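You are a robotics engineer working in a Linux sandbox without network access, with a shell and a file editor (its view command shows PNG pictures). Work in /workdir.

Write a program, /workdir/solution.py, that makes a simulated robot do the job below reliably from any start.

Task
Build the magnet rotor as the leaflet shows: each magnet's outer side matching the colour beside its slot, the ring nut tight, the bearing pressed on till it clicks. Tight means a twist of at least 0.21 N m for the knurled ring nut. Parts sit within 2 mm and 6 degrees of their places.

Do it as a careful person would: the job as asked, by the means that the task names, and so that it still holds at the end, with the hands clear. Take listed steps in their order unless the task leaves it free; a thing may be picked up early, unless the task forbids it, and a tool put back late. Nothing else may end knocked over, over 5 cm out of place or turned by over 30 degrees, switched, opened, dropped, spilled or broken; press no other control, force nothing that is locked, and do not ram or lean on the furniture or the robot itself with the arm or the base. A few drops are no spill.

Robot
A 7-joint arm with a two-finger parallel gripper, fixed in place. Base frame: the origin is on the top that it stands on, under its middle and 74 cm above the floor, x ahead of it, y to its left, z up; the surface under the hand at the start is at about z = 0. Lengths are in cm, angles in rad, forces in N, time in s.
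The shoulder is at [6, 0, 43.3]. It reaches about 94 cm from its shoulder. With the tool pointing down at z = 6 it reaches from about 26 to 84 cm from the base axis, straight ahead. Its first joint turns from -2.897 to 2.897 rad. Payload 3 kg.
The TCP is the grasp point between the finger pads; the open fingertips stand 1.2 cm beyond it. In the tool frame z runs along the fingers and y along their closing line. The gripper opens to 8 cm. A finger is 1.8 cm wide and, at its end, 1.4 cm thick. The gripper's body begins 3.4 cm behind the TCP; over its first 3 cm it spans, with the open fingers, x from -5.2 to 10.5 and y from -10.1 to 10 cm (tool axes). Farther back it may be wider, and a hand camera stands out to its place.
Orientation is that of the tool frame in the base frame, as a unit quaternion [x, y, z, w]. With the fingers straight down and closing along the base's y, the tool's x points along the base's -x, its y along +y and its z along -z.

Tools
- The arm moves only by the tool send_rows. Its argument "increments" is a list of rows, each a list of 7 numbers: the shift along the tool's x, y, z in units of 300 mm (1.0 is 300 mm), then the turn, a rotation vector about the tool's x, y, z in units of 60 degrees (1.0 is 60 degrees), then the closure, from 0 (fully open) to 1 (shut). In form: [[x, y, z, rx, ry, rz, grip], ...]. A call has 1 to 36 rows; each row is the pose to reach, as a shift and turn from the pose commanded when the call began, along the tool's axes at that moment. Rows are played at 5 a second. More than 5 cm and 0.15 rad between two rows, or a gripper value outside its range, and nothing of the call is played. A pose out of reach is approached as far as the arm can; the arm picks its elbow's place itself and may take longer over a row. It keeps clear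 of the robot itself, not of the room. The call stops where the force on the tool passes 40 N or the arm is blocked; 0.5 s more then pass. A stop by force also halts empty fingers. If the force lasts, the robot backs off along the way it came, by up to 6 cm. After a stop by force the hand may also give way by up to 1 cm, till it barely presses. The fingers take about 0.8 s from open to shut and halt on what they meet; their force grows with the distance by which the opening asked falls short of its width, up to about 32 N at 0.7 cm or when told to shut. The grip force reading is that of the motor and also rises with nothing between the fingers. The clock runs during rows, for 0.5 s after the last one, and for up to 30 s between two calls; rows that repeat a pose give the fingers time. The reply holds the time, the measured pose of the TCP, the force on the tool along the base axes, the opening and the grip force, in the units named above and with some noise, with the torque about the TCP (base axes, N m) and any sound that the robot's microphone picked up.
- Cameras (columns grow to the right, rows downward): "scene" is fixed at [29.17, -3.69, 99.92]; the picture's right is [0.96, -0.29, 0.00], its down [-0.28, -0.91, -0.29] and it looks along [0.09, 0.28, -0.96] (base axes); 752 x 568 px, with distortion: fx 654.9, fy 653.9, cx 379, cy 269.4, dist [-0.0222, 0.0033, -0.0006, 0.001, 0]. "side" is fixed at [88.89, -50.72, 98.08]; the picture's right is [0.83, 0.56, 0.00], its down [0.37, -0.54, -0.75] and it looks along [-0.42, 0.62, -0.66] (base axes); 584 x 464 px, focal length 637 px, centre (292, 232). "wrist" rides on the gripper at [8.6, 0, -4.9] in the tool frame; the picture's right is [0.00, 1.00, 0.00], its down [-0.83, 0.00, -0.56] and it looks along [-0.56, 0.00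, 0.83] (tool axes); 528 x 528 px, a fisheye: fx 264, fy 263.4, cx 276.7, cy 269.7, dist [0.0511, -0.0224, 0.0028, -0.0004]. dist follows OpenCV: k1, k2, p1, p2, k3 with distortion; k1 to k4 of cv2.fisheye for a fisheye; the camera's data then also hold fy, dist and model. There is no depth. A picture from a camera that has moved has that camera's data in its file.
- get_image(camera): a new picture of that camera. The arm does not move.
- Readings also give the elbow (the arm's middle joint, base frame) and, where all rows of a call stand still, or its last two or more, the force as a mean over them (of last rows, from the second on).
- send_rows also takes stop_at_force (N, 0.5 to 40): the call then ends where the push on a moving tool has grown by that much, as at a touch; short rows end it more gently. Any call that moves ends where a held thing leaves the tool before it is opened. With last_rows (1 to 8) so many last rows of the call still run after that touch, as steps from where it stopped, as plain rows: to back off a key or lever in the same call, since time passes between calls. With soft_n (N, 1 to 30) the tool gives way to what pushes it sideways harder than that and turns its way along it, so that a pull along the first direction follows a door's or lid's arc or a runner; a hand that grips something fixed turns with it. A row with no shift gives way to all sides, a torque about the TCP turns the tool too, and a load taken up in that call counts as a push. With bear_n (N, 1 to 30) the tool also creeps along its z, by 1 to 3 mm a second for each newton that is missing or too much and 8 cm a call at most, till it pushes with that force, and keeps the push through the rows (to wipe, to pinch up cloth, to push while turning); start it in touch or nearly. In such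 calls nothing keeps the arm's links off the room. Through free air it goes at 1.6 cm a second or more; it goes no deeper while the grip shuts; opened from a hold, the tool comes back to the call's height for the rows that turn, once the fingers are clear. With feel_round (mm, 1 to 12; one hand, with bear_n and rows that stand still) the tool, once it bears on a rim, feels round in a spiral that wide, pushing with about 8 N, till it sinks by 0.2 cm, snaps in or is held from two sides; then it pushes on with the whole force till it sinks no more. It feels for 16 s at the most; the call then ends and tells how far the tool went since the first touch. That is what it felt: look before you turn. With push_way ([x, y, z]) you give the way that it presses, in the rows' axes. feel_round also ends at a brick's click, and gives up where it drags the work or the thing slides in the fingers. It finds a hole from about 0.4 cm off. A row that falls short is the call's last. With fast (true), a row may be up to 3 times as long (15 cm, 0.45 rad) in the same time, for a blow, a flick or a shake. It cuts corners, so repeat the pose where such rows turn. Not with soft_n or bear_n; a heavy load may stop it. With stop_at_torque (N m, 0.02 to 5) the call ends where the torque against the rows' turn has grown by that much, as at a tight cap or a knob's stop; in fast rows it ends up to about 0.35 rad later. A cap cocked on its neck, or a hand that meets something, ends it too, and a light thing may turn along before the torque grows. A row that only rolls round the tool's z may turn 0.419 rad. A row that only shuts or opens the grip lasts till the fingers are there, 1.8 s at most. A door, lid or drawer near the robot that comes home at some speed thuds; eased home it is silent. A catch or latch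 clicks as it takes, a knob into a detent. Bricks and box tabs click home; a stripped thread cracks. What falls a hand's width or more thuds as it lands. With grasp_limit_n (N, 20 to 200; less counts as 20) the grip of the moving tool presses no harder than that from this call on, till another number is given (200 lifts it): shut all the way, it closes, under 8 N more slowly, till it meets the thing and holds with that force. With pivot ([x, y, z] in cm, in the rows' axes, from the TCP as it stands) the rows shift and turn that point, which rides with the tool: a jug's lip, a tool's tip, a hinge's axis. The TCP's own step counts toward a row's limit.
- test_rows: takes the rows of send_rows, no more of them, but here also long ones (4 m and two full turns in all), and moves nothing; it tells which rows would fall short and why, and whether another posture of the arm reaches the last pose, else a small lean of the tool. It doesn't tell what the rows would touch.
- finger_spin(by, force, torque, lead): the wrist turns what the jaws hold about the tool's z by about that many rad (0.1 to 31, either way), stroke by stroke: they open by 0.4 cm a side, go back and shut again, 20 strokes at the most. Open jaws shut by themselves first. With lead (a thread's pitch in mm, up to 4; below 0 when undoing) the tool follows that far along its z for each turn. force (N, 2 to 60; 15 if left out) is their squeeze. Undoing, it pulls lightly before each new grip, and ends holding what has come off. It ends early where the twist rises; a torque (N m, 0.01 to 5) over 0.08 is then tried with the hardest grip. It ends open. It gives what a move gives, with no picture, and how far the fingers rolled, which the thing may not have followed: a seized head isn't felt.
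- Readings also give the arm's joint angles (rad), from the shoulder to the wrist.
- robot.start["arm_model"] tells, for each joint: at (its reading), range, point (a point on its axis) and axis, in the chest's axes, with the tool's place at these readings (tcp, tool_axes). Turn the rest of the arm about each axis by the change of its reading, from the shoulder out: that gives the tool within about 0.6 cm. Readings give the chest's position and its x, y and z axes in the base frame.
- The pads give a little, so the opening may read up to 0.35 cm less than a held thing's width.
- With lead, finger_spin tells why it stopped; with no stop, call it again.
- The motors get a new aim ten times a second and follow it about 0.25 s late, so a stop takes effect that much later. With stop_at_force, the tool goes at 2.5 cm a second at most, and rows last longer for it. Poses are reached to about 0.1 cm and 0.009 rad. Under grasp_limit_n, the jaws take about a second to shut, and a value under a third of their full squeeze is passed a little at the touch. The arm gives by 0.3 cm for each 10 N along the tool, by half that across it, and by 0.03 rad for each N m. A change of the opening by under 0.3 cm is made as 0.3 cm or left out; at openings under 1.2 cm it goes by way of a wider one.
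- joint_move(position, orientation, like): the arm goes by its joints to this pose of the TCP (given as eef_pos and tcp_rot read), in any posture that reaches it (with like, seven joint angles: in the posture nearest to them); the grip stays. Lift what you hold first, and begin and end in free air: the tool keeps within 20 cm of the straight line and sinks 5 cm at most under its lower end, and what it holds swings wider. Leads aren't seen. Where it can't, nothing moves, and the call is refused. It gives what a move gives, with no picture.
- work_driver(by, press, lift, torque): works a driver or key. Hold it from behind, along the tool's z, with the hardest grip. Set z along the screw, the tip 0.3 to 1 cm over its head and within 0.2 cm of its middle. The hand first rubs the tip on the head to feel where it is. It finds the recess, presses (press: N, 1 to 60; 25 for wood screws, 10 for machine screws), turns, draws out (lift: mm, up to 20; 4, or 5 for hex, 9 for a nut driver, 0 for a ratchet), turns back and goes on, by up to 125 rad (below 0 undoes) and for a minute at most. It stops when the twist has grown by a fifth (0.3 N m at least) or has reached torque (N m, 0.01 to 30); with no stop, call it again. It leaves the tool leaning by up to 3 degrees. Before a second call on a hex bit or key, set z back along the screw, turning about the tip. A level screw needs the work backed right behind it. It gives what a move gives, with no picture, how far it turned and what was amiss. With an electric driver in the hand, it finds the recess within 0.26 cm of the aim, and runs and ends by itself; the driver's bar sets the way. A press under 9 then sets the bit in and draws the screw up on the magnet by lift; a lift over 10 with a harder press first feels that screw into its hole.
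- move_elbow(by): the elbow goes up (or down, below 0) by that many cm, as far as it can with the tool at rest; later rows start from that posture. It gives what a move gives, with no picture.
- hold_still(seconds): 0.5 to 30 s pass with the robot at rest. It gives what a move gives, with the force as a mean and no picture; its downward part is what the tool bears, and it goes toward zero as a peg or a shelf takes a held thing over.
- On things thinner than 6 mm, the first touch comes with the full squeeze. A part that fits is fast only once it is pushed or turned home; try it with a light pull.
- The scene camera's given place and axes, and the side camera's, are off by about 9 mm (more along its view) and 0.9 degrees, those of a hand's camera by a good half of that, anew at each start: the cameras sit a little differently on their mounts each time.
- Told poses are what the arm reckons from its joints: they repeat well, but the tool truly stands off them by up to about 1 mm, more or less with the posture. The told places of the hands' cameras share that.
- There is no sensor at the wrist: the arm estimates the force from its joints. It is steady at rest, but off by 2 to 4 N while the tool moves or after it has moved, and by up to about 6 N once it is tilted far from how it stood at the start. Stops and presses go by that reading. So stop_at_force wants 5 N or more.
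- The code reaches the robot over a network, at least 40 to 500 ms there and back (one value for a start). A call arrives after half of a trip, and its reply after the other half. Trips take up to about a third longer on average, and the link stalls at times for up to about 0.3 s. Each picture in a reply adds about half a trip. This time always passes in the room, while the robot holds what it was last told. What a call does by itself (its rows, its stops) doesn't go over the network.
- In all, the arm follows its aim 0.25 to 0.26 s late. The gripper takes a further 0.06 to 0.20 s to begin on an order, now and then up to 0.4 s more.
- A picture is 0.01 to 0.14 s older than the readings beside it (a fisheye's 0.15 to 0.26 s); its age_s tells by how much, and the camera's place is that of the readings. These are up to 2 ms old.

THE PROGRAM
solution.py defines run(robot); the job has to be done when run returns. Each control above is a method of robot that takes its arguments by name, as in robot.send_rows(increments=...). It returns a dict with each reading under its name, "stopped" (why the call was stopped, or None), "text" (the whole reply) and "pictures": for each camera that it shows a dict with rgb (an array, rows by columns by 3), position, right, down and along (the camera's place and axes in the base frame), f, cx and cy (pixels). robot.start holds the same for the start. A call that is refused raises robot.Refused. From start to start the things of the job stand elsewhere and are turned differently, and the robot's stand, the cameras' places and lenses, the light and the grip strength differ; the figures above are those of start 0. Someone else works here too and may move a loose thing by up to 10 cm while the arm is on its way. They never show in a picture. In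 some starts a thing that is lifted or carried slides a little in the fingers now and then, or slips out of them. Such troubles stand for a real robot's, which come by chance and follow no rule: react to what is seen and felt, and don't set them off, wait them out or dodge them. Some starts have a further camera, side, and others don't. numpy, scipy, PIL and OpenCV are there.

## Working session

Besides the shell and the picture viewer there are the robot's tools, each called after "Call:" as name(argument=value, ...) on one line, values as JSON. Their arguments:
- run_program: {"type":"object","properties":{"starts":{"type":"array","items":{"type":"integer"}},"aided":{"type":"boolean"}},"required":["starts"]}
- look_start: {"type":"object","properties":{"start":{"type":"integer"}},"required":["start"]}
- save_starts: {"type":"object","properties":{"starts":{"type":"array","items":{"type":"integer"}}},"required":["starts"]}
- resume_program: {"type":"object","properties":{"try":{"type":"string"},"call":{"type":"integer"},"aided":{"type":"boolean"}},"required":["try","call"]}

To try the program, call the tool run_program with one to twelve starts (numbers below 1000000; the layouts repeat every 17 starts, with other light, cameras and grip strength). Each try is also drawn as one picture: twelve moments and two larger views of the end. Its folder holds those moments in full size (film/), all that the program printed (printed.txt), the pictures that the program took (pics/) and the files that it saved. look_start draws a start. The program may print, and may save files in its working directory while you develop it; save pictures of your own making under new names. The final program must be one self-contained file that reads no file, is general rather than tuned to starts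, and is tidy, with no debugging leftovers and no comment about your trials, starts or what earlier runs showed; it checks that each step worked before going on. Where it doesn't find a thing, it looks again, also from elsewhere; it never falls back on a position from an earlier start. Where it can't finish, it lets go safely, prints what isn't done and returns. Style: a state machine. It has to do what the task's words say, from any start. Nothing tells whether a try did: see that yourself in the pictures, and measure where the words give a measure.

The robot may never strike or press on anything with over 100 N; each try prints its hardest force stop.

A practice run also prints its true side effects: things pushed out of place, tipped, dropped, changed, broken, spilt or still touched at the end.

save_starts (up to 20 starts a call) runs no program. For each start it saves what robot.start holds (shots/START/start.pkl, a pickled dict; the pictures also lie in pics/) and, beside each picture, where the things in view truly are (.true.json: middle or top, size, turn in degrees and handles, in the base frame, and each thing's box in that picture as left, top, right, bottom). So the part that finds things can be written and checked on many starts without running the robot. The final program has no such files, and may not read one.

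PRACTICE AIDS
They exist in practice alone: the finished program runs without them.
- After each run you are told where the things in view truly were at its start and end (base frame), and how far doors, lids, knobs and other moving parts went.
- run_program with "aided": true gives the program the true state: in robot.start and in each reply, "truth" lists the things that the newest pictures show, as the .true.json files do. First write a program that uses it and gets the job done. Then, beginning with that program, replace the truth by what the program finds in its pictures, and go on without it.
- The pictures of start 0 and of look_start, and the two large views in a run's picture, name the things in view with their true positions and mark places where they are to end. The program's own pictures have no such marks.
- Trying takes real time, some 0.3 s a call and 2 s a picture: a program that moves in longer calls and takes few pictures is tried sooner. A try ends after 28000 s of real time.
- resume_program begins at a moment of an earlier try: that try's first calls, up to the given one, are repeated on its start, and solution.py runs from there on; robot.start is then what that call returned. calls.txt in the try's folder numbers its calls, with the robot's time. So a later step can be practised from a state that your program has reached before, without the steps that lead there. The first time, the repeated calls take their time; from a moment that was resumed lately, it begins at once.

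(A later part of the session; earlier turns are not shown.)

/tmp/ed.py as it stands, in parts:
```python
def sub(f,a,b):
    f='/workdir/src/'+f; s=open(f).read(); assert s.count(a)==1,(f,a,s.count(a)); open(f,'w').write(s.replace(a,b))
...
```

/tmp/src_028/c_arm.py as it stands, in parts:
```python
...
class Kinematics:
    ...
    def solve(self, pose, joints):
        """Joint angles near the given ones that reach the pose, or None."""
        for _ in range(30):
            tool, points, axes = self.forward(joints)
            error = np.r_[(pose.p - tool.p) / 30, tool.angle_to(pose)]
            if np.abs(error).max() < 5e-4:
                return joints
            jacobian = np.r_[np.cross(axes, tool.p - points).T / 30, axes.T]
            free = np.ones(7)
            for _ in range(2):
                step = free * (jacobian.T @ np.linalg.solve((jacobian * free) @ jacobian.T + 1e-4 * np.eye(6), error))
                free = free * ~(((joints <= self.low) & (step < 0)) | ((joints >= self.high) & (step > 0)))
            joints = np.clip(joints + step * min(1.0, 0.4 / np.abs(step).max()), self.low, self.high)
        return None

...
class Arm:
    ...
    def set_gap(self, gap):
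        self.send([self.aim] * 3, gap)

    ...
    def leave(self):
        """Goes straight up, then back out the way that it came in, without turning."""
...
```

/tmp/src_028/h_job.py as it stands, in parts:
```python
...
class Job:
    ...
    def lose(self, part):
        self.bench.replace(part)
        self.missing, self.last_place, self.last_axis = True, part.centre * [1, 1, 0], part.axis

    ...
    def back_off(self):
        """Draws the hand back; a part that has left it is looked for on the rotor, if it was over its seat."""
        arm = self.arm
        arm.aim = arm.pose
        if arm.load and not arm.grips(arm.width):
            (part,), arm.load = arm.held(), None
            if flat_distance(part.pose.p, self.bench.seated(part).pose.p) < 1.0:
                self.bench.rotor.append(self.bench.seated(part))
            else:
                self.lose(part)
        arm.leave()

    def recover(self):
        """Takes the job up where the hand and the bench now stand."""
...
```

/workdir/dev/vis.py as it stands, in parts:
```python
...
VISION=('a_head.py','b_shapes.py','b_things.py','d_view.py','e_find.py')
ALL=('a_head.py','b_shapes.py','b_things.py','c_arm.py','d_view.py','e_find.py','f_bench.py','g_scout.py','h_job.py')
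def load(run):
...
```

```bash
cd /workdir; cat src/g_scout.py; cat dev/drop.py dev/log.py dev/show.sh
```

```text
class Scout:
    """Takes the pictures and keeps the bench up to date."""

    def __init__(self, robot, arm, bench, planner):
        self.robot, self.arm, self.bench, self.planner = robot, arm, bench, planner
        self.mount = None  # how the hand's camera sits against its told pose

    def look(self):
        time.sleep(0.3)  # a picture is a little older than its readings
        picture = self.robot.get_image(camera="wrist")["pictures"]["wrist"]
        return View(picture, hand(self.arm.pose, self.arm.gap, []), self.mount)

    def tour(self, stations):
        """Views from those stations that the arm can get to; a station is what Planner.view takes."""
        arm, views = self.arm, []
        for station in stations:
            route = self.planner.view(*station)
            try:
                if route:
                    arm.travel(route, self.bench.obstacles(), 8.0)
                    arm.reach(route.way[-1], ANYHOW)
                    views.append(self.look())
            except Trouble as trouble:
                print(f"A view is left out: {trouble}")
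        return views

    def find(self, kind, views, middle, half, least=0.3):
        """The likeliest thing of this kind round a place, or None."""
        found = sightings(kind, views, middle, half, self.bench.things())
        if not found or found[0][0] < least:
            return None
        thing = found[0][1]
        return thing.at(thing.pose.at_height(0)) if thing.pose.p[2] < 0.3 else thing

    def find_fixture(self):
        """Roughly where the fixture is: from the first pictures, or else from others."""
        views = [View(picture, hand(self.arm.pose, self.arm.gap, []) if name == "wrist" else None)
                 for name, picture in self.robot.start["pictures"].items()]
        for side in (0.0, 0.8, -0.8, 1.4, -1.4, None):
            found = [candidate for view in views
                     for candidate in candidates(FIXTURE, [view], np.array([45.0, 0, 0]), 70, [PLATFORM], 1)]
            score, fixture = max(found, key=lambda candidate: candidate[0], default=(0, None))
            if score > 0.1:
                return fixture
            if side is not None:
                views = self.tour([(40 * heading(side), HIGH + 8)])
                views.append(View(self.robot.get_image(camera="scene")["pictures"]["scene"]))
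        raise Trouble("the fixture is not to be seen")

    def calibrate(self, views, rough):
        """Finds how the camera sits on the hand, and with that the fixture's true pose."""
        found = [(score, view, fixture) for view in views
                 for score, fixture in sightings(FIXTURE, [view], rough.pose.p, 5, [PLATFORM])[:1]]
        if len(found) < 3:
            raise Trouble("the fixture does not show from near by")
        best = max(found, key=lambda sighting: sighting[0])[2]
        fits = [(view, *fit(best.at(upright(fixture.pose.p, best.pose.yaw)), [view], freedom(0.25, 0.25, yaw=0.03)))
                for _, view, fixture in found]
        good = [(view, fixture) for view, fixture, quality in fits if quality > 0.3]
        mount, fixture, quality = fit_mount(best, good) if len(good) >= 3 else (None, None, 0)
        if quality < 0.3:
            raise Trouble("the views of the fixture do not agree")
        self.mount = mount
        for view in views:
            view.camera = view.told * mount
        return fixture

    def survey(self):
        """Maps the bench: first from above the leaflet, then from lower down."""
        bench, arm = self.bench, self.arm
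        bench.fixed, bench.loose, arm.travel_height = {PLATFORM.kind: PLATFORM}, [], HIGH
        rough = self.find_fixture()
        middle = rough.pose.p
        outward = 18 * heading(bearing_of(middle - arm.kinematics.shoulder))
        high = self.tour([(middle - outward, HIGH), *((middle, HIGH, swivel) for swivel in (-1.4, 0, 1.4)),
                          (middle + outward, HIGH)])
        leaflet = self.find(LEAFLET_FOOT, high, middle, 45, 0.2)
        if not leaflet:
            high += self.tour([(middle + 18 * heading(k * TAU / 4), HIGH, 0.7) for k in range(4)])
            leaflet = self.find(LEAFLET_FOOT, high, middle, 45, 0.08)
        if not leaflet:
            raise Trouble("the leaflet is not to be seen")
        bench.fixed[LEAFLET], arm.travel_height = leaflet, LOW
        views = high + self.tour([(middle, LOW, *side) for side in ((2.1, 4), (0.7, -6), (-0.7, 4), (-2.1, -6))])
        bench.fixed[FIXTURE] = self.calibrate(views, rough)
        bench.fixed[LEAFLET] = fit(leaflet, high, freedom(0.4, 0.4, yaw=0.02), bench.things(leaflet))[0]
        self.find_rack(views)
        bench.fixed[WALL] = bench.wall()
        for kind in (CORE, PLATE, STAND, SHAFT, BEARING, NUT):
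            thing = self.find(kind, views, middle, 46)
            if thing and kind is STAND:
                bench.fixed[STAND] = thing
            elif thing:
                bench.loose.append(thing)
        points = grid(middle, 30, 0.5)
        bare = ndimage.minimum_filter(colour_layer(views, TABLE, points, [PLATFORM])[0] > 0.4, 17, mode="constant")
        bench.bare = points[::5, ::5][bare[::5, ::5]]

    def find_rack(self, views):
        """Notes the rack and its magnets; of the fixture's like sides, its x is the one along the rack."""
        bench, fixture = self.bench, self.bench.fixed[FIXTURE]
        rack = self.find(RACK, views, fixture.pose.p, 46)
        if not rack:
            raise Trouble("the rack is not to be seen")
        yaw = rack.pose.yaw + wrap(fixture.pose.yaw - rack.pose.yaw, FIXTURE.period)
        bench.fixed.update({RACK: rack, FIXTURE: fixture.at(upright(fixture.pose.p, yaw))})
        bench.loose += self.racked_magnets(views)

    def racked_magnets(self, views):
        """The magnets that stand in the rack, each the way round that its colours tell."""
        pockets = [Thing(MAGNET, self.bench.fixed[RACK].pose * pocket) for pocket in RACK_POCKETS]
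        magnets = []
        for magnet in pockets:
            others = [thing for thing in self.bench.things() + pockets if thing is not magnet]
            ways = [magnet, magnet.at(magnet.pose.turned(np.pi * UP))]
            scores = [likeness(way, views, others) for way in ways]
            if max(scores) > 0.15:
                magnets.append(ways[np.argmax(scores)])
        return magnets

    def refit(self, thing, views, twists, others):
        """A thing as the views have it, near where it was, and how well; None if the last view does not bear it out."""
        seen, quality = fit(thing, views, twists, others)
        if quality > 0.25 and likeness(seen, views[-1:], others, unseen=1.0 - thing.stands) > 0.25:
            return seen, quality
        return None, 0.0

    def follow(self, part, views):
        """Brings a loose part up to date; gives it, or None where it is not seen."""
        yaw = 0.04 * (part.kind.period > 0 or not part.stands)
        seen, _ = self.refit(part, views, freedom(0.25, 0.25, yaw=yaw), self.bench.things(part))
        self.bench.replace(part, seen or part)
        return seen

    def follow_base(self, kind, views):
        """Brings up to date what a part goes onto: the core may have turned, and the shaft may lean in its pocket."""
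        base = self.bench.base_of(kind)
        others, top = self.bench.things(base) + self.arm.held(), base.pose.apply([[0, 0, base.kind.height]])
        if base.kind is not SHAFT:
            seen, quality = fit(base, views, freedom(0.1, 0.1, yaw=0.04), others)
        elif views[-1].shows(top, others)[0]:
            seen, quality = fit(base, views, np.eye(6)[3:5] * 0.008, others)
        else:
            return
        if quality > 0.3:
            self.bench.replace(base, seen)

    def follow_load(self, view):
        """Tells whether the held part shows, and notes how far it has slid down or swung between the pads."""
        arm = self.arm
        part, = arm.held()
        across, others = arm.pose.R[:, 1], self.bench.things()
        slide = np.vstack([freedom(z=0.15), np.r_[0.1 * across, 0, 0, 0], freedom(yaw=0.03 * (part.kind is CORE))])
        swing = np.vstack([pivot(part, arm.pose.p, 0.08 * across), slide])
        slid, slid_quality = self.refit(part, [view], slide, others)
        swung, swung_quality = self.refit(part, [view], swing, others)
        seen = swung if swung_quality > slid_quality + 0.08 else slid
        if seen:
            arm.load = seen.at(arm.pose.inverse() * seen.pose)
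        return seen is not None

    def height_on_rotor(self, part, views):
        """How high the foot of a mounted part is; None where the views do not show the part."""
        kind, others = part.kind, self.bench.things(part)
        if kind is MAGNET:  # its top lies a little under the core's, and shows all the same
            part = part.at(self.bench.seats(MAGNET)[0])
            others = [other.at(other.pose.raised(-0.15)) if other.kind is CORE else other for other in others]
        trials = [part.at(part.pose.at_height(z)) for z in np.arange(kind.seat, kind.entry, 0.15)]
        scores = [likeness(trial, views, others) - 0.2 * min(trial.pose.p[2] - kind.seat, 0.6) for trial in trials]
        seen = trials[np.argmax(scores)]
        if max(scores) < 0.3:
            return None
        if kind is not MAGNET:  # the shaft's colours tell little of its height, so its edges have to
            twists = freedom(0.1, 0.1, 0.2, 0.04 * (kind is CORE))
            fits = [self.refit(trial, views, twists, others) for trial in (trials[::4] if kind is SHAFT else [seen])]
            seen, _ = max(fits, key=lambda fitted: fitted[1])
        if seen:
            self.bench.replace(self.bench.rotor[-1], seen.at(seen.pose.at_height(kind.seat)))
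        return seen and seen.pose.p[2]

    def slot_is_empty(self, views):
        """Tells whether the mouth of the slot that is next looks black."""
        mouth = self.bench.seats(MAGNET)[0].apply(lattice([-0.1, 0, 0.1], np.linspace(-0.6, 0.6, 7), 3))
        hiding = self.bench.rotor[:1]
        black = np.concatenate([(view.has_colour(mouth, BLACK) & view.has_colour(mouth, ~BLUE)
                                 & view.has_colour(mouth, ~RED))[view.shows(mouth, hiding)] for view in views])
        return black.sum() >= 0.6 * len(black)

    def identify(self, kind, place):
        """Looks at a place from close by and from four sides; gives the part that stands or lies there, or None."""
        views = self.tour([(place, 12.0, swivel) for swivel in (2.1, 0.7, -0.7, -2.1)])
        if len(views) < 2:
            return None
        standing = kind is not MAGNET and self.find(kind, views, place, 3, 0.42)
        things = self.bench.things()
        lying = (fallen_part(kind, views, blot, things) for blot in stray_places(kind, views, place, 3, things))
        return standing or next((part for part in lying if part), None)

    def search(self, kind, place):
        """Looks for a loose part: round the place where it was last, then farther and farther round the fixture."""
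        bench, views, tried = self.bench, [], []
        middle = bench.fixed[FIXTURE].pose.p
        near = [(place, LOW + 3, swivel, -3) for swivel in (-2.1, 0, 2.1)]
        inner = [(middle + 20 * heading(k * TAU / 5), LOW + 8, (-1) ** k) for k in range(5)]
        shoulder = self.arm.kinematics.shoulder * [1, 1, 0]
        outer = [(shoulder + reach * heading(bearing_of(middle - shoulder) + side), LOW + 8, swivel)
                 for side in (-1.0, -0.35, 0.35, 1.0) for reach, swivel in ((38, 2), (66, -2))]
        for stations, centre, half in ((near, place, 20), (inner, middle, 42), (outer, middle, 70)):
            views += self.tour(stations)
            standing = views and kind is not MAGNET and self.find(kind, views, centre, half)
            places = stray_places(kind, views, centre, half, bench.things())[:3] if views else []
            for spot in [standing.centre, *places] if standing else places:
                if all(flat_distance(spot, other) > 3 for other in tried):
                    tried.append(spot)
                    part = self.identify(kind, spot)
                    if part:
                        return part
        return None
def prepare(job):
    rng = np.random.default_rng(int(job.arm.robot.start['pictures']['wrist']['rgb'].sum()) % 100000)
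    todo = {int(rng.choice([0, 1, 1, -1])), *map(int, rng.choice(np.arange(2, 8), 2, replace=False)), int(rng.choice([8, 9, 9, 10, 10]))}
    print('drops', sorted(todo)); carry = Job.carry
    def dropping(self):
        if self.done not in todo: return carry(self)
        todo.discard(self.done); arm = self.arm
        top = arm.aim.at_height(max(arm.aim.p[2] + rng.uniform(2, 5), rng.uniform(6, 15)) + 1.5 * (self.kind is SHAFT)); arm.move(top)
        side = self.bench.fixed[FIXTURE].pose.p - top.p; side[2] = 0
        goal = top.moved(rng.uniform(0, 3) * side / np.linalg.norm(side) + [rng.uniform(-2, 2), rng.uniform(-2, 2), 0]).turned(rng.uniform(-.5, .5) * top.R[:, 1])
        try: arm.move(goal)
        except Trouble: pass
        arm.set_gap(min(8, arm.width + 1.0)); say('  TEST DROP from', arm.pose.p); raise Trouble('test drop')
    dropping.__name__ = 'carry'; Job.carry = dropping


# ================================================================ development logging (not part of the solution)
import pickle, sys, traceback
np.set_printoptions(precision=2, suppress=True, linewidth=200)
LOG = open('log.txt', 'w'); FULL = open('full.txt', 'w'); KNOWN = ('time', 'eef_pos', 'tcp_rot', 'ft_force', 'torque', 'finger_gap', 'grasp_force', 'joint angles', 'elbow', 'chest position', 'chest axes', 'text', 'pictures', 'truth', 'stopped'); SHOTS = []; CTX = {}
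def say(*a): print(*a, file=LOG, flush=True)
def _true(kind, near):
    w = kind.name.split()[-1]
    c = [t for t in CTX.get('truth') or [] if t['name'].split()[-1] == w]
    return min(c, key=lambda t: np.linalg.norm(np.array(t['centre']) - near)) if c else None
def _err(thing):
    c = thing.pose.apply([0, 0, thing.kind.height / 2]); t = _true(thing.kind, c)
    if not t: return f'at {thing.pose.p} yaw {np.degrees(thing.pose.yaw):.0f}'
    return f"at {thing.pose.p} err {c - t['centre']} dyaw {np.degrees(wrap(thing.pose.yaw - np.radians(t['yaw']), thing.kind.period or 1e-9)):.0f} tilt {t.get('tilt')}/{np.degrees(np.arccos(thing.pose.R[2, 2].clip(-1, 1))):.0f}"
class _Robot:
    def __init__(s, r): s.r = r; s.start = r.start; s.Refused = r.Refused; s.n = 0
    def __getattr__(s, name):
        def f(**k):
            s.n += 1
            try: r = getattr(s.r, name)(**k)
            except s.Refused as e: say(f'    #{s.n} {name} REFUSED {e}'); raise
            if name != 'get_image': print(s.n, name, f"t{r['time']:.1f}", r['eef_pos'], r['tcp_rot'], 'q', r['joint angles'], 'rows', len(k.get('increments', [])), np.round(np.array(k['increments'][-1][:3]) * 30, 2) if 'increments' in k else [np.round(k[a], 2) for a in ('position', 'like') if a in k], {a: b for a, b in r.items() if a not in KNOWN} if name != 'get_image' else '', file=FULL, flush=True)
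            if name == 'get_image': CTX['truth'] = r.get('truth'); CTX['pic'] = r['pictures'].get('wrist')
            o = {a: b for a, b in k.items() if a not in ('increments', 'position', 'orientation', 'like', 'push_way', 'camera')}
            if o or r.get('stopped') or r.get('heard'):
                say(f"    #{s.n} t{r['time']:.0f} {name} {o} p {r['eef_pos']} F {r['ft_force']} gap {r['finger_gap']}", *[f'{a}: {str(r[a])[:150]}' for a in ('stopped', 'heard', 'fingers rolled') if r.get(a)])
            return r
        return f
_look = Scout.look
def look(self):
    v = _look(self); j = CTX['job']
    SHOTS.append(dict(tag=f"{CTX['state']} {ORDER[min(j.done, 10)].name} {j.done}", pic=CTX['pic'], tool=tuple(self.arm.pose), gap=self.arm.gap, truth=CTX['truth'], mount=self.mount and tuple(self.mount), call=self.robot.n,
                      things=[(t.kind.name, tuple(t.pose)) for t in self.bench.things()], held=[(t.kind.name, tuple(t.pose)) for t in self.arm.held()]))
    say(f'  shot {len(SHOTS) - 1} call {self.robot.n}')
    for h in self.arm.held():
        c = h.pose.apply([0, 0, h.kind.height / 2]); t = _true(h.kind, c)
        if t: say('  INHAND', h.kind.name, 'true', self.arm.pose.inverse().apply(t['centre']), 'tilt', t.get('tilt'), 'model', self.arm.pose.inverse().apply(c), 'gap', self.arm.gap)
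    return v
Scout.look = look
_refit = Scout.refit
def refit(self, thing, views, twists, others):
    r = _refit(self, thing, views, twists, others); seen, q = r if r[0] else fit(thing, views, twists, others)
    l = likeness(seen, views[-1:], others, unseen=1.0 - thing.stands)
    say(f'  refit {thing.kind.name} n{len(views)} q {q:.2f} like {l:.2f} moved {seen.centre - thing.centre} turned {np.linalg.norm(seen.pose.angle_to(thing.pose)):.2f}', _err(seen), '' if r[0] else 'REJECTED')
    return r
Scout.refit = refit
_stray, _fallen, _sil = stray_places, fallen_part, silhouette_pose
def stray_places(part, views, middle, half, things):
    r = _stray(part, views, middle, half, things); t = _true(part, np.array(middle))
    say(f'  stray n{len(views)} half {half}', *r, 'true', t and (t['centre'], t.get('tilt'))); return r
def silhouette_pose(*a):
    r = _sil(*a); say(f'  silhouette {r[1]:.2f}'); return r
def fallen_part(part, views, place, things):
    r = _fallen(part, views, place, things)
    say('  fallen', r and (f'centre {r.centre} up {r.pose.R[2]} low {r.lowest:.2f} ' + _err(r))); return r
_rescue = Planner.rescue
def rescue(self, part):
    t0 = time.process_time(); p = _rescue(self, part)
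    say('  rescue', p and f'cost {p.cost:.2f} w {p.width} gap {p.gap:.1f} lean {np.arcsin(-p.route.way[-1].R[2, 0]):.2f} at {p.route.way[-1].p} tilt {np.arccos(p.rest.pose.R[2, 2].clip(-1, 1)):.2f}', f'{time.process_time() - t0:.0f}s'); return p
Planner.rescue = rescue
_fb = Scout.follow_base
def follow_base(self, kind, views):
    a = self.bench.base_of(kind); _fb(self, kind, views); b = self.bench.base_of(kind); top = [0, 0, a.kind.height]
    if True: say(f'  base {a.kind.name} n{len(views)} top {b.pose.apply(top)} moved {b.pose.apply(top) - a.pose.apply(top)}', _err(b), 'KEPT' if a is b else '')
Scout.follow_base = follow_base
_hr = Scout.height_on_rotor
def hr(self, part, views):
    h = _hr(self, part, views); say('  height', h, _err(part)); return h
Scout.height_on_rotor = hr
_sightings = sightings
def sightings(kind, views, *a):
    r = _sightings(kind, views, *a)
    say(f'  sightings {kind.name} n{len(views)}', [round(s, 2) for s, _ in r], _err(r[0][1]) if r else '')
    return r
_move = Arm.move
def move(self, goal, *a, **k):
    try: return _move(self, goal, *a, **k)
    except Trouble as e:
        say('  MOVE FAILED', e, 'goal', goal.p, f'yaw {np.degrees(goal.yaw):.0f} lean {-goal.R[2, 0]:.2f}', 'at', self.pose.p, 'off', np.linalg.norm(self.pose.angle_to(goal)).round(3), 'q', self.joints, '|'.join(f.name for f in traceback.extract_stack()[-6:-1]))
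        if 'reach its' in str(e): say('   TEXT', self.reply['text'][:700].replace('\n', ' | '))
        raise
Arm.move = move
def _wrap(name):
    f = getattr(Job, name)
    def g(self):
        CTX['state'] = name; p = self.arm.pose
        say(f"[{name}] {ORDER[min(self.done, 10)].name} {self.done} t{self.arm.reply['time']:.0f} cpu{time.process_time():.0f} call {self.scout.robot.n} p {p.p} yaw {np.degrees(p.yaw):.0f} lean {-p.R[2, 0]:.2f} gap {self.arm.gap}")
        try: return f(self)
        except Trouble as e: say('  TROUBLE', e); print(f'  ({self.done}) ', end=''); raise
    g.__name__ = name; setattr(Job, name, g)
for _n in STATES: _wrap(_n)
def run(robot):
    job = CTX['job'] = Job(_Robot(robot))
    try:
        if 'prepare' in globals(): prepare(job)
        job.run()
    except Exception: traceback.print_exc(file=sys.stdout)
    finally: pickle.dump(dict(shots=SHOTS, truth=CTX.get('truth'), start=robot.start.get('pictures'), model=robot.start['arm_model'], chest=robot.start['chest position']), open('shots.pkl', 'wb'))
    print('time', job.arm.reply['time'])
#!/bin/bash
# show.sh run from-pattern lines
f=$(ls -d /workdir/runs/$1 /workdir/runs/$1* 2>/dev/null|head -1)/log.txt
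sed -n "/$2/,\$p" $f | grep -v "^\[choose\|^\[accept\|^\[recover" | sed -e "s/stopped: stopped in row/STOP/; s/: the force on the tool changed.*/ force/; s/send_rows //; s/{'stop_at_force': 8}/touch/; s/; the commanded.*//; s/ cpu[0-9]*//; s/dyaw -\?0 tilt 0\/0//; s/  */ /g" | awk '/^ shot/{printf "s%s",$2; next} {print}' | cut -c1-170 | head -${3:-60}
```

```bash
cd /workdir; ls runs | tail -30; d=$(ls -d runs/028*113* | head -1); echo $d; dev/show.sh ${d#runs/} 'mount. shaft' 75
```

```text
023_start103
023_start104
023_start105
023_start106
023_start107
023_start108
023_start109
023_start110
023_start111
023_start112
024_start107
024_start109
024_start111
025_start107
025_start109
025_start111
026_start109
027_start101
028_start101
028_start107
028_start108
028_start109
028_start111
028_start113
028_start114
028_start115
028_start116
028_start117
028_start118
028_start119
runs/028_start113
[mount] shaft 0 t126 call 45 p [39.59 31.03 14.89] yaw -30 lean -0.00 gap 0.99
 #51 t135 touch p [39.65, 31.13, 13.4] F [-0.1, 1.1, -4.3] gap 1.0 STOP 5 force
 #52 t137 {'bear_n': 6} p [39.7, 31.03, 13.37] F [0.6, 1.1, 4.1] gap 1.0
 #53 t140 {'bear_n': 6} p [39.61, 31.12, 13.38] F [-0.5, 2.3, 3.6] gap 1.0
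 #54 t143 {'bear_n': 6} p [39.66, 31.12, 13.37] F [-1.4, 1.0, 4.3] gap 1.0
 #55 t145 {'bear_n': 6} p [39.62, 31.1, 13.37] F [-1.5, 1.0, 3.1] gap 0.99
 #56 t148 {'bear_n': 6} p [39.69, 31.04, 13.36] F [-1.6, 0.5, 5.3] gap 0.99
 #57 t150 {'bear_n': 6} p [39.63, 31.11, 13.35] F [0.4, -1.3, 1.1] gap 0.99
 #58 t153 {'bear_n': 6} p [39.69, 31.09, 13.33] F [1.4, -1.2, 4.5] gap 0.99
 #59 t155 {'bear_n': 6} p [39.61, 31.07, 13.35] F [-0.8, 0.8, 4.7] gap 1.0
 #60 t158 {'bear_n': 6} p [39.68, 31.08, 13.33] F [0.6, -0.8, 3.8] gap 0.99
 #61 t161 {'bear_n': 6} p [39.65, 31.1, 13.33] F [0.3, 0.6, 4.3] gap 0.99
 #62 t163 {'bear_n': 6} p [39.7, 31.11, 13.32] F [0.1, 2.5, 2.6] gap 1.02
 #63 t166 {'bear_n': 6} p [39.71, 31.16, 13.31] F [-0.5, -0.3, 6.5] gap 1.02
 #64 t168 {'bear_n': 6} p [39.69, 31.14, 13.31] F [-0.5, 0.2, 4.0] gap 1.02
 #65 t170 {'bear_n': 6} p [39.68, 31.14, 13.31] F [-0.6, 0.3, 4.0] gap 1.02
 #66 t172 {'bear_n': 10} p [39.7, 31.15, 13.31] F [-1.0, -0.3, 8.9] gap 1.02
 TROUBLE the shaft does not go on
[carry] shaft 0 t174 call 68 p [39.68 31.19 17.03] yaw 124 lean 0.01 gap 1.02
s13 INHAND shaft true [-0.05 -0.05 4.86] tilt 1 model [ 0.01 -0. 4.98] gap 1.02
 refit shaft n1 q 0.45 like 0.93 moved [0.02 0.04 0.01] turned 0.00 at [39.66 31.16 6.65] err [ 0.06 -0.04 -0.12] dyaw -0 tilt 1/0 
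 refit shaft n1 q 0.45 like 0.93 moved [0.06 0. 0.02] turned 0.01 at [39.75 31.09 6.67] err [ 0.1 -0.07 -0.1 ] dyaw -0 tilt 1/1 
s14 INHAND shaft true [-0.1 -0.03 4.81] tilt 1 model [ 0.01 -0.04 4.98] gap 1.02
 refit shaft n1 q 0.48 like 0.94 moved [-0.01 -0.01 0.09] turned 0.00 at [39.7 31.14 4.6 ] err [ 0.1 -0.06 -0.07] dyaw 0 tilt 1/0 
 refit shaft n1 q 0.49 like 0.94 moved [ 0.01 -0.02 0.09] turned 0.00 at [39.73 31.12 4.6 ] err [ 0.11 -0.07 -0.07] dyaw 0 tilt 1/0 
 base fixture n1 top [39.64 31.09 3. ] moved [-0.01 0. 0. ] at [39.64 31.09 0. ] yaw 45 
[mount] shaft 0 t183 call 73 p [39.67 31.11 14.91] yaw -30 lean 0.00 gap 1.02
 #79 t192 touch p [39.58, 31.04, 13.32] F [-1.1, 0.8, -4.8] gap 1.02 STOP 5 force
 #80 t195 {'bear_n': 6} p [39.74, 30.98, 13.31] F [-0.6, -0.9, 4.1] gap 1.02
 #81 t197 {'bear_n': 6} p [39.63, 31.01, 13.27] F [-0.1, 0.1, 6.2] gap 1.02
 #82 t200 {'bear_n': 6} p [39.55, 30.96, 13.3] F [1.2, 1.5, 3.7] gap 1.02
 #83 t202 {'bear_n': 6} p [39.58, 31.02, 13.26] F [-1.0, -0.2, 2.9] gap 1.02
 #84 t205 {'bear_n': 6} p [39.66, 31.02, 13.27] F [-0.8, 1.8, 6.7] gap 1.02
 #85 t208 {'bear_n': 6} p [39.66, 31.07, 13.25] F [0.4, 0.7, 3.5] gap 1.02
 #86 t210 {'bear_n': 6} p [39.65, 31.09, 13.24] F [-1.1, 0.6, 3.6] gap 1.02
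 #87 t213 {'bear_n': 6} p [39.64, 31.03, 13.24] F [-0.5, 0.9, 2.7] gap 1.02
 #88 t215 {'bear_n': 6} p [39.66, 31.03, 13.24] F [0.7, 2.5, 4.4] gap 1.02
 #89 t218 {'bear_n': 6} p [39.65, 30.99, 13.24] F [0.7, 2.4, 4.6] gap 1.02
 #90 t220 {'bear_n': 6} p [39.68, 31.09, 13.24] F [-2.0, 1.0, 4.2] gap 1.02
 #91 t223 {'bear_n': 6} p [39.66, 31.04, 13.26] F [-0.7, 0.8, 3.4] gap 1.02
 #92 t225 {'bear_n': 6} p [39.66, 31.04, 13.26] F [-0.6, 0.9, 3.3] gap 1.02
 #93 t227 {'bear_n': 6} p [39.64, 31.02, 13.26] F [-0.5, 0.1, 4.3] gap 1.02
 #94 t229 {'bear_n': 10} p [39.69, 31.07, 13.25] F [-1.7, -1.6, 8.4] gap 1.02
 TROUBLE the shaft does not go on
[carry] shaft 0 t231 call 96 p [39.71 31.11 16.96] yaw 124 lean 0.00 gap 1.02
s15 INHAND shaft true [-0.06 -0.08 4.7 ] tilt 1 model [ 0.01 -0.03 4.88] gap 1.02
 refit shaft n1 q 0.44 like 0.95 moved [0.02 0.04 0.08] turned 0.00 at [39.65 31.05 6.77] err [ 0.06 -0.04 -0.1 ] dyaw 0 tilt 1/0 
 refit shaft n1 q 0.44 like 0.94 moved [-0.01 0.06 0.07] turned 0.01 at [39.58 31.09 6.76] err [ 0.03 -0.02 -0.11] dyaw 0 tilt 1/1 
s16 INHAND shaft true [-0.03 -0.06 4.69] tilt 1 model [ 0.01 -0.07 4.8 ] gap 1.02
 refit shaft n1 q 0.48 like 0.94 moved [-0.01 -0.02 0.01] turned 0.00 at [39.62 31.05 4.56] err [ 0.03 -0.03 -0.11] dyaw 0 tilt 1/0 
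 refit shaft n1 q 0.49 like 0.94 moved [-0.04 0.01 0.01] turned 0.01 at [39.57 31.11 4.57] err [ 0.01 -0. -0.1 ] dyaw 0 tilt 1/1 
 base fixture n1 top [39.65 31.07 3. ] moved [ 0. -0.01 0. ] at [39.65 31.07 0. ] yaw 45 
[mount] shaft 0 t241 call 101 p [39.61 31.03 14.79] yaw -30 lean 0.00 gap 1.02
 #106 t248 touch p [39.69, 31.13, 13.23] F [-0.5, 0.8, -3.6] gap 1.02 STOP 5 force
 #107 t251 {'bear_n': 6} p [39.65, 31.11, 13.21] F [-1.8, 2.8, 2.5] gap 1.02
 #108 t254 {'bear_n': 6} p [39.71, 31.16, 13.21] F [-0.7, -0.3, 4.5] gap 1.02
 #109 t256 {'bear_n': 6} p [39.6, 31.12, 13.23] F [0.1, -0.7, 2.3] gap 1.02
 #110 t259 {'bear_n': 6} p [39.65, 31.16, 13.22] F [0.4, 0.0, 6.7] gap 1.02
 #111 t261 {'bear_n': 6} p [39.6, 31.12, 13.21] F [-1.9, 0.8, 6.4] gap 1.02
 #112 t264 {'bear_n': 6} p [39.68, 31.2, 13.21] F [0.4, 0.5, 3.4] gap 1.02
 #113 t266 {'bear_n': 6} p [39.66, 31.24, 13.21] F [-1.3, 0.9, 3.6] gap 1.02
 #114 t269 {'bear_n': 6} p [39.71, 31.19, 13.2] F [0.4, 0.1, 2.7] gap 1.02
 #115 t272 {'bear_n': 6} p [39.69, 31.21, 13.2] F [0.5, 0.5, 3.3] gap 1.02
 #116 t274 {'bear_n': 6} p [39.76, 31.2, 13.19] F [-1.9, 0.1, 3.8] gap 1.02
 #117 t277 {'bear_n': 6} p [39.71, 31.18, 13.18] F [-1.4, 0.2, 5.9] gap 1.02
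 #118 t279 {'bear_n': 6} p [39.79, 31.16, 13.19] F [-0.2, 0.6, 2.0] gap 1.02
 #119 t281 {'bear_n': 6} p [39.82, 31.13, 13.21] F [-0.8, 0.1, 5.4] gap 1.02
 #120 t283 {'bear_n': 6} p [39.8, 31.14, 13.2] F [-0.4, 0.2, 5.2] gap 1.02
 #121 t285 {'bear_n': 10} p [39.81, 31.17, 13.2] F [-1.5, -0.3, 7.6] gap 1.02
 TROUBLE the shaft does not go on
[carry] shaft 0 t287 call 123 p [39.89 31.19 16.98] yaw 124 lean 0.00 gap 1.02
s17 INHAND shaft true [-0.02 0.11 4.6 ] tilt 1 model [ 0.01 -0.05 4.8 ] gap 1.02
 refit shaft n1 q 0.50 like 0.91 moved [-0. -0.15 0.11] turned 0.00 at [39.63 30.9 6.88] err [ 0.03 0.01 -0.09] dyaw 0 tilt 1/0 
 refit shaft n1 q 0.48 like 0.92 moved [-0.04 -0.1 0.11] turned 0.01 at [39.54 30.94 6.88] err [-0.01 0.06 -0.09] dyaw 0 tilt 1/1 
s18 INHAND shaft true [-0.07 0.11 4.79] tilt 1 model [0.01 0.1 4.69] gap 1.02
```

```bash
cd /workdir; python - <<'E'
exec(open('/tmp/ed.py').read())
sub('c_arm.py', "step * min(1.0, 0.4 / np.abs(step).max())", "step * 0.4 / max(np.abs(step).max(), 0.4)")
sub('h_job.py', """                self.lose(part)
        arm.leave()
""", """                self.lose(part)
            arm.set_gap(arm.width + 0.8)
        arm.leave()
""")
E
diff -r src /tmp/src_028; dev/mk.sh dev dev/drop.py
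```

```text
diff -r src/c_arm.py /tmp/src_028/c_arm.py
47c47
<             joints = np.clip(joints + step * 0.4 / max(np.abs(step).max(), 0.4), self.low, self.high)
---
>             joints = np.clip(joints + step * min(1.0, 0.4 / np.abs(step).max()), self.low, self.high)
diff -r src/h_job.py /tmp/src_028/h_job.py
335d334
<             arm.set_gap(arm.width + 0.8)
2079 solution.py
```

Call:
run_program(starts=[18,22,26,34,29,33], aided=true)

```text
start 18: the program ran to its end; ended at 2011 s after 892 calls; force stops 0; side effects: none; picture: runs/029_start18/film.png
truly, at the start (base frame, cm): rotor shaft middle [30.4, -12.0, 5.5], turned -73.0 degrees; balancing plate middle [30.2, 0.0, 0.4], turned 58.0 degrees; slotted rotor core middle [26.6, -22.0, 1.5], turned -85.0 degrees; rotor magnet middle [21.0, -50.0, 1.9], turned -90.0 degrees; rotor magnet middle [21.0, -53.2, 1.9], turned 90.0 degrees; rotor magnet middle [21.0, -56.4, 1.9], turned 90.0 degrees; rotor magnet middle [21.0, -59.6, 1.9], turned -90.0 degrees; rotor magnet middle [21.0, -62.8, 1.9], turned 90.0 degrees; rotor magnet middle [21.0, -66.0, 1.9], turned -90.0 degrees; knurled ring nut middle [22.5, -40.7, 0.6], turned 147.0 degrees; rotor bearing middle [38.9, -58.8, 0.4], turned 3.0 degrees; leaflet middle [55.8, -36.9, 13.3], turned -84.0 degrees
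truly, at the end (base frame, cm): rotor shaft middle [24.0, -35.0, 6.7], turned -89.0 degrees; balancing plate middle [24.0, -35.0, 8.6], turned 0.0 degrees; slotted rotor core middle [24.0, -35.0, 6.7], turned -90.0 degrees; rotor magnet middle [22.2, -36.0, 6.7], turned 30.0 degrees; rotor magnet middle [22.2, -33.9, 6.7], turned 150.0 degrees; rotor magnet middle [25.8, -36.0, 6.7], turned 150.0 degrees; rotor magnet middle [24.0, -32.9, 6.7], turned -90.0 degrees; rotor magnet middle [24.0, -37.0, 6.7], turned -90.0 degrees; rotor magnet middle [25.8, -33.9, 6.7], turned 30.0 degrees; knurled ring nut middle [24.0, -35.0, 9.6], turned -146.0 degrees; rotor bearing middle [24.0, -35.0, 11.0], turned 6.0 degrees; leaflet middle [55.8, -36.9, 13.3], turned -84.0 degrees
drops [1, 2, 3, 9]
  (0) mount: the shaft does not go on
carry: test drop
carry: test drop
carry: test drop
carry: test drop
  (9) try_thread: the ring nut's thread does not take
The rotor is built.
time 2010.5

start 22: the program ran to its end; ended at 1113 s after 601 calls; force stops 0; side effects: none; picture: runs/029_start22/film.png
truly, at the start (base frame, cm): rotor shaft middle [44.9, 5.0, 5.5], turned -154.0 degrees; balancing plate middle [57.0, 5.6, 0.4], turned -60.0 degrees; slotted rotor core middle [37.8, 16.0, 1.5], turned 163.0 degrees; rotor magnet middle [60.8, -17.0, 1.9], turned -45.0 degrees; rotor magnet middle [63.1, -19.2, 1.9], turned 135.0 degrees; rotor magnet middle [65.3, -21.5, 1.9], turned 135.0 degrees; rotor magnet middle [67.6, -23.8, 1.9], turned -45.0 degrees; rotor magnet middle [69.9, -26.0, 1.9], turned 135.0 degrees; rotor magnet middle [72.1, -28.3, 1.9], turned -45.0 degrees; knurled ring nut middle [59.6, -10.1, 0.6], turned -131.0 degrees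; rotor bearing middle [76.1, -13.1, 0.4], turned -19.0 degrees
truly, at the end (base frame, cm): rotor shaft middle [52.3, -4.3, 6.7], turned -46.0 degrees; balancing plate middle [52.3, -4.3, 8.6], turned -75.0 degrees; slotted rotor core middle [52.3, -4.2, 6.7], turned 134.0 degrees; rotor magnet middle [50.9, -2.7, 6.7], turned 134.0 degrees; rotor magnet middle [52.9, -2.2, 6.7], turned -106.0 degrees; rotor magnet middle [53.8, -5.8, 6.7], turned 134.0 degrees; rotor magnet middle [54.4, -3.7, 6.7], turned 14.0 degrees; rotor magnet middle [51.8, -6.2, 6.7], turned -106.0 degrees; rotor magnet middle [50.3, -4.7, 6.7], turned 13.0 degrees; knurled ring nut middle [52.3, -4.3, 9.6], turned -58.0 degrees; rotor bearing middle [52.3, -4.3, 11.0], turned -36.0 degrees; leaflet middle [81.4, 6.8, 13.3], turned -49.0 degrees
drops [-1, 4, 6, 9]
carry: test drop
carry: test drop
carry: test drop
The rotor is built.
time 1112.9

start 26: the program ran to its end; ended at 2599 s after 1275 calls; force stops 0; side effects: none; picture: runs/029_start26/film.png
truly, at the start (base frame, cm): rotor shaft middle [21.3, 33.9, 5.5], turned -126.0 degrees; balancing plate middle [9.7, 48.3, 0.4], turned 36.0 degrees; slotted rotor core middle [37.0, 21.9, 1.5], turned 106.0 degrees; rotor magnet middle [55.0, 31.0, 1.9], turned 0.0 degrees; rotor magnet middle [58.2, 31.0, 1.9], turned -180.0 degrees; rotor magnet middle [61.4, 31.0, 1.9], turned -180.0 degrees; rotor magnet middle [64.6, 31.0, 1.9], turned 0.0 degrees; rotor magnet middle [67.8, 31.0, 1.9], turned -180.0 degrees; rotor magnet middle [71.0, 31.0, 1.9], turned 0.0 degrees; knurled ring nut middle [46.8, 33.0, 0.6], turned -59.0 degrees; rotor bearing middle [56.8, 40.5, 0.4], turned 101.0 degrees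; leaflet middle [36.2, 66.6, 13.3], turned 1.0 degrees
truly, at the end (base frame, cm): rotor shaft middle [40.0, 34.0, 6.7], turned -1.0 degrees; balancing plate middle [40.0, 34.1, 8.6], turned -14.0 degrees; slotted rotor core middle [40.0, 34.0, 6.7], turned 118.0 degrees; rotor magnet middle [41.0, 32.2, 6.7], turned 118.0 degrees; rotor magnet middle [42.1, 34.0, 6.7], turned -2.0 degrees; rotor magnet middle [41.1, 35.8, 6.7], turned -122.0 degrees; rotor magnet middle [37.9, 34.1, 6.7], turned -2.0 degrees; rotor magnet middle [38.9, 32.3, 6.7], turned -122.0 degrees; rotor magnet middle [39.0, 35.9, 6.7], turned 118.0 degrees; knurled ring nut middle [40.0, 34.0, 9.6], turned -133.0 degrees; rotor bearing middle [40.0, 34.0, 11.0], turned 99.0 degrees; leaflet middle [36.2, 66.6, 13.3], turned 1.0 degrees
drops [0, 4, 5, 9]
carry: test drop
  (0) search: the shaft is not to be found
carry: test drop
carry: test drop
carry: test drop
  (9) try_thread: the ring nut's thread does not take
The rotor is built.
time 2598.8

start 34: the program ran to its end; ended at 1335 s after 701 calls; force stops 0; side effects: none; picture: runs/029_start34/film.png
truly, at the start (base frame, cm): rotor shaft middle [25.7, 21.5, 5.5], turned 20.0 degrees; balancing plate middle [20.1, 30.5, 0.4], turned 9.0 degrees; slotted rotor core middle [5.1, 38.9, 1.5], turned -148.0 degrees; rotor magnet middle [55.0, 26.0, 1.9], turned 0.0 degrees; rotor magnet middle [58.2, 26.0, 1.9], turned -180.0 degrees; rotor magnet middle [61.4, 26.0, 1.9], turned -180.0 degrees; rotor magnet middle [64.6, 26.0, 1.9], turned 0.0 degrees; rotor magnet middle [67.8, 26.0, 1.9], turned -180.0 degrees; rotor magnet middle [71.0, 26.0, 1.9], turned 0.0 degrees; knurled ring nut middle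 [57.0, 36.6, 0.6], turned -40.0 degrees; rotor bearing middle [63.5, 39.0, 0.4], turned -22.0 degrees
truly, at the end (base frame, cm): rotor shaft middle [40.0, 29.0, 6.7], turned -3.0 degrees; balancing plate middle [40.0, 29.0, 8.6], turned -52.0 degrees; slotted rotor core middle [40.0, 29.0, 6.7], turned 179.0 degrees; rotor magnet middle [38.9, 27.2, 6.7], turned 59.0 degrees; rotor magnet middle [42.1, 28.9, 6.7], turned 179.0 degrees; rotor magnet middle [37.9, 29.0, 6.7], turned 179.0 degrees; rotor magnet middle [41.1, 30.8, 6.7], turned 59.0 degrees; rotor magnet middle [41.0, 27.1, 6.7], turned -62.0 degrees; rotor magnet middle [39.0, 30.8, 6.7], turned -61.0 degrees; knurled ring nut middle [40.0, 29.0, 9.6], turned -46.0 degrees; rotor bearing middle [40.0, 29.0, 11.0], turned -22.0 degrees; leaflet middle [33.7, 59.5, 13.3], turned -8.0 degrees
drops [1, 2, 4, 9]
carry: test drop
carry: test drop
carry: test drop
  (6) approach: the magnet is not where it was
carry: test drop
The rotor is built.
time 1334.7

start 29: the program ran to its end; ended at 1240 s after 616 calls; force stops 0; side effects: none; picture: runs/029_start29/film.png
truly, at the start (base frame, cm): rotor shaft middle [19.1, -41.8, 5.5], turned -52.0 degrees; balancing plate middle [20.2, -29.5, 0.4], turned -166.0 degrees; slotted rotor core middle [24.3, -20.0, 1.5], turned 63.0 degrees; rotor magnet middle [31.0, -55.0, 1.9], turned -90.0 degrees; rotor magnet middle [31.0, -58.2, 1.9], turned 90.0 degrees; rotor magnet middle [31.0, -61.4, 1.9], turned 90.0 degrees; rotor magnet middle [31.0, -64.6, 1.9], turned -90.0 degrees; rotor magnet middle [31.0, -67.8, 1.9], turned 90.0 degrees; rotor magnet middle [31.0, -71.0, 1.9], turned -90.0 degrees; knurled ring nut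 middle [32.3, -46.6, 0.6], turned -16.0 degrees; rotor bearing middle [39.5, -55.2, 0.4], turned 47.0 degrees; leaflet middle [60.6, -33.9, 13.3], turned -82.0 degrees
truly, at the end (base frame, cm): rotor shaft middle [34.0, -40.0, 6.7], turned 88.0 degrees; balancing plate middle [34.0, -40.0, 8.6], turned -166.0 degrees; slotted rotor core middle [34.0, -40.0, 6.7], turned 29.0 degrees; rotor magnet middle [32.1, -41.0, 6.7], turned 29.0 degrees; rotor magnet middle [35.8, -39.0, 6.7], turned 29.0 degrees; rotor magnet middle [32.2, -38.9, 6.7], turned 149.0 degrees; rotor magnet middle [33.9, -42.1, 6.7], turned -91.0 degrees; rotor magnet middle [35.8, -41.1, 6.7], turned 149.0 degrees; rotor magnet middle [34.0, -37.9, 6.7], turned -91.0 degrees; knurled ring nut middle [34.0, -40.0, 9.6], turned -19.0 degrees; rotor bearing middle [34.0, -40.0, 11.0], turned -19.0 degrees; leaflet middle [60.6, -33.9, 13.3], turned -82.0 degrees
drops [-1, 3, 7, 10]
carry: test drop
carry: test drop
carry: test drop
The rotor is built.
time 1239.8

start 33: the program ran to its end; ended at 1316 s after 523 calls; force stops 0; side effects: none; picture: runs/029_start33/film.png
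truly, at the start (base frame, cm): rotor shaft middle [21.5, 25.4, 6.3], turned 4.0 degrees; balancing plate middle [20.3, 25.1, 0.4], turned -35.0 degrees; slotted rotor core middle [39.7, 33.0, 1.5], turned 107.0 degrees; rotor magnet middle [50.0, 21.0, 1.9], turned 0.0 degrees; rotor magnet middle [53.2, 21.0, 1.9], turned 180.0 degrees; rotor magnet middle [56.4, 21.0, 1.9], turned 180.0 degrees; rotor magnet middle [59.6, 21.0, 1.9], turned 0.0 degrees; rotor magnet middle [62.8, 21.0, 1.9], turned 180.0 degrees; rotor magnet middle [66.0, 21.0, 1.9], turned 0.0 degrees; knurled ring nut middle [56.0, 35.3, 0.6], turned 106.0 degrees; rotor bearing middle [50.3, 34.6, 0.4], turned -126.0 degrees
truly, at the end (base frame, cm): rotor shaft middle [25.8, 27.5, 3.3], turned -4.0 degrees; balancing plate middle [20.3, 25.1, 0.4], turned -35.0 degrees; slotted rotor core middle [39.7, 33.0, 1.5], turned 107.0 degrees; rotor magnet middle [50.0, 21.0, 1.9], turned 0.0 degrees; rotor magnet middle [53.2, 21.0, 1.9], turned 180.0 degrees; rotor magnet middle [56.4, 21.0, 1.9], turned 180.0 degrees; rotor magnet middle [59.6, 21.0, 1.9], turned 0.0 degrees; rotor magnet middle [62.8, 21.0, 1.9], turned 180.0 degrees; rotor magnet middle [66.0, 21.0, 1.9], turned 0.0 degrees; knurled ring nut middle [56.0, 35.3, 0.6], turned 106.0 degrees; rotor bearing middle [50.3, 34.6, 0.4], turned -126.0 degrees
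drops [0, 6, 7, 9]
carry: test drop
  (0) search: the shaft is not to be found
A view is left out: the arm can't reach its aim
  (0) search: the shaft is not to be found
  (0) search: the shaft is not to be found
  (0) search: the shaft is not to be found
Not done: shaft, core, magnet, magnet, magnet, magnet, magnet, magnet, plate, ring nut, bearing
time 1316.2
```

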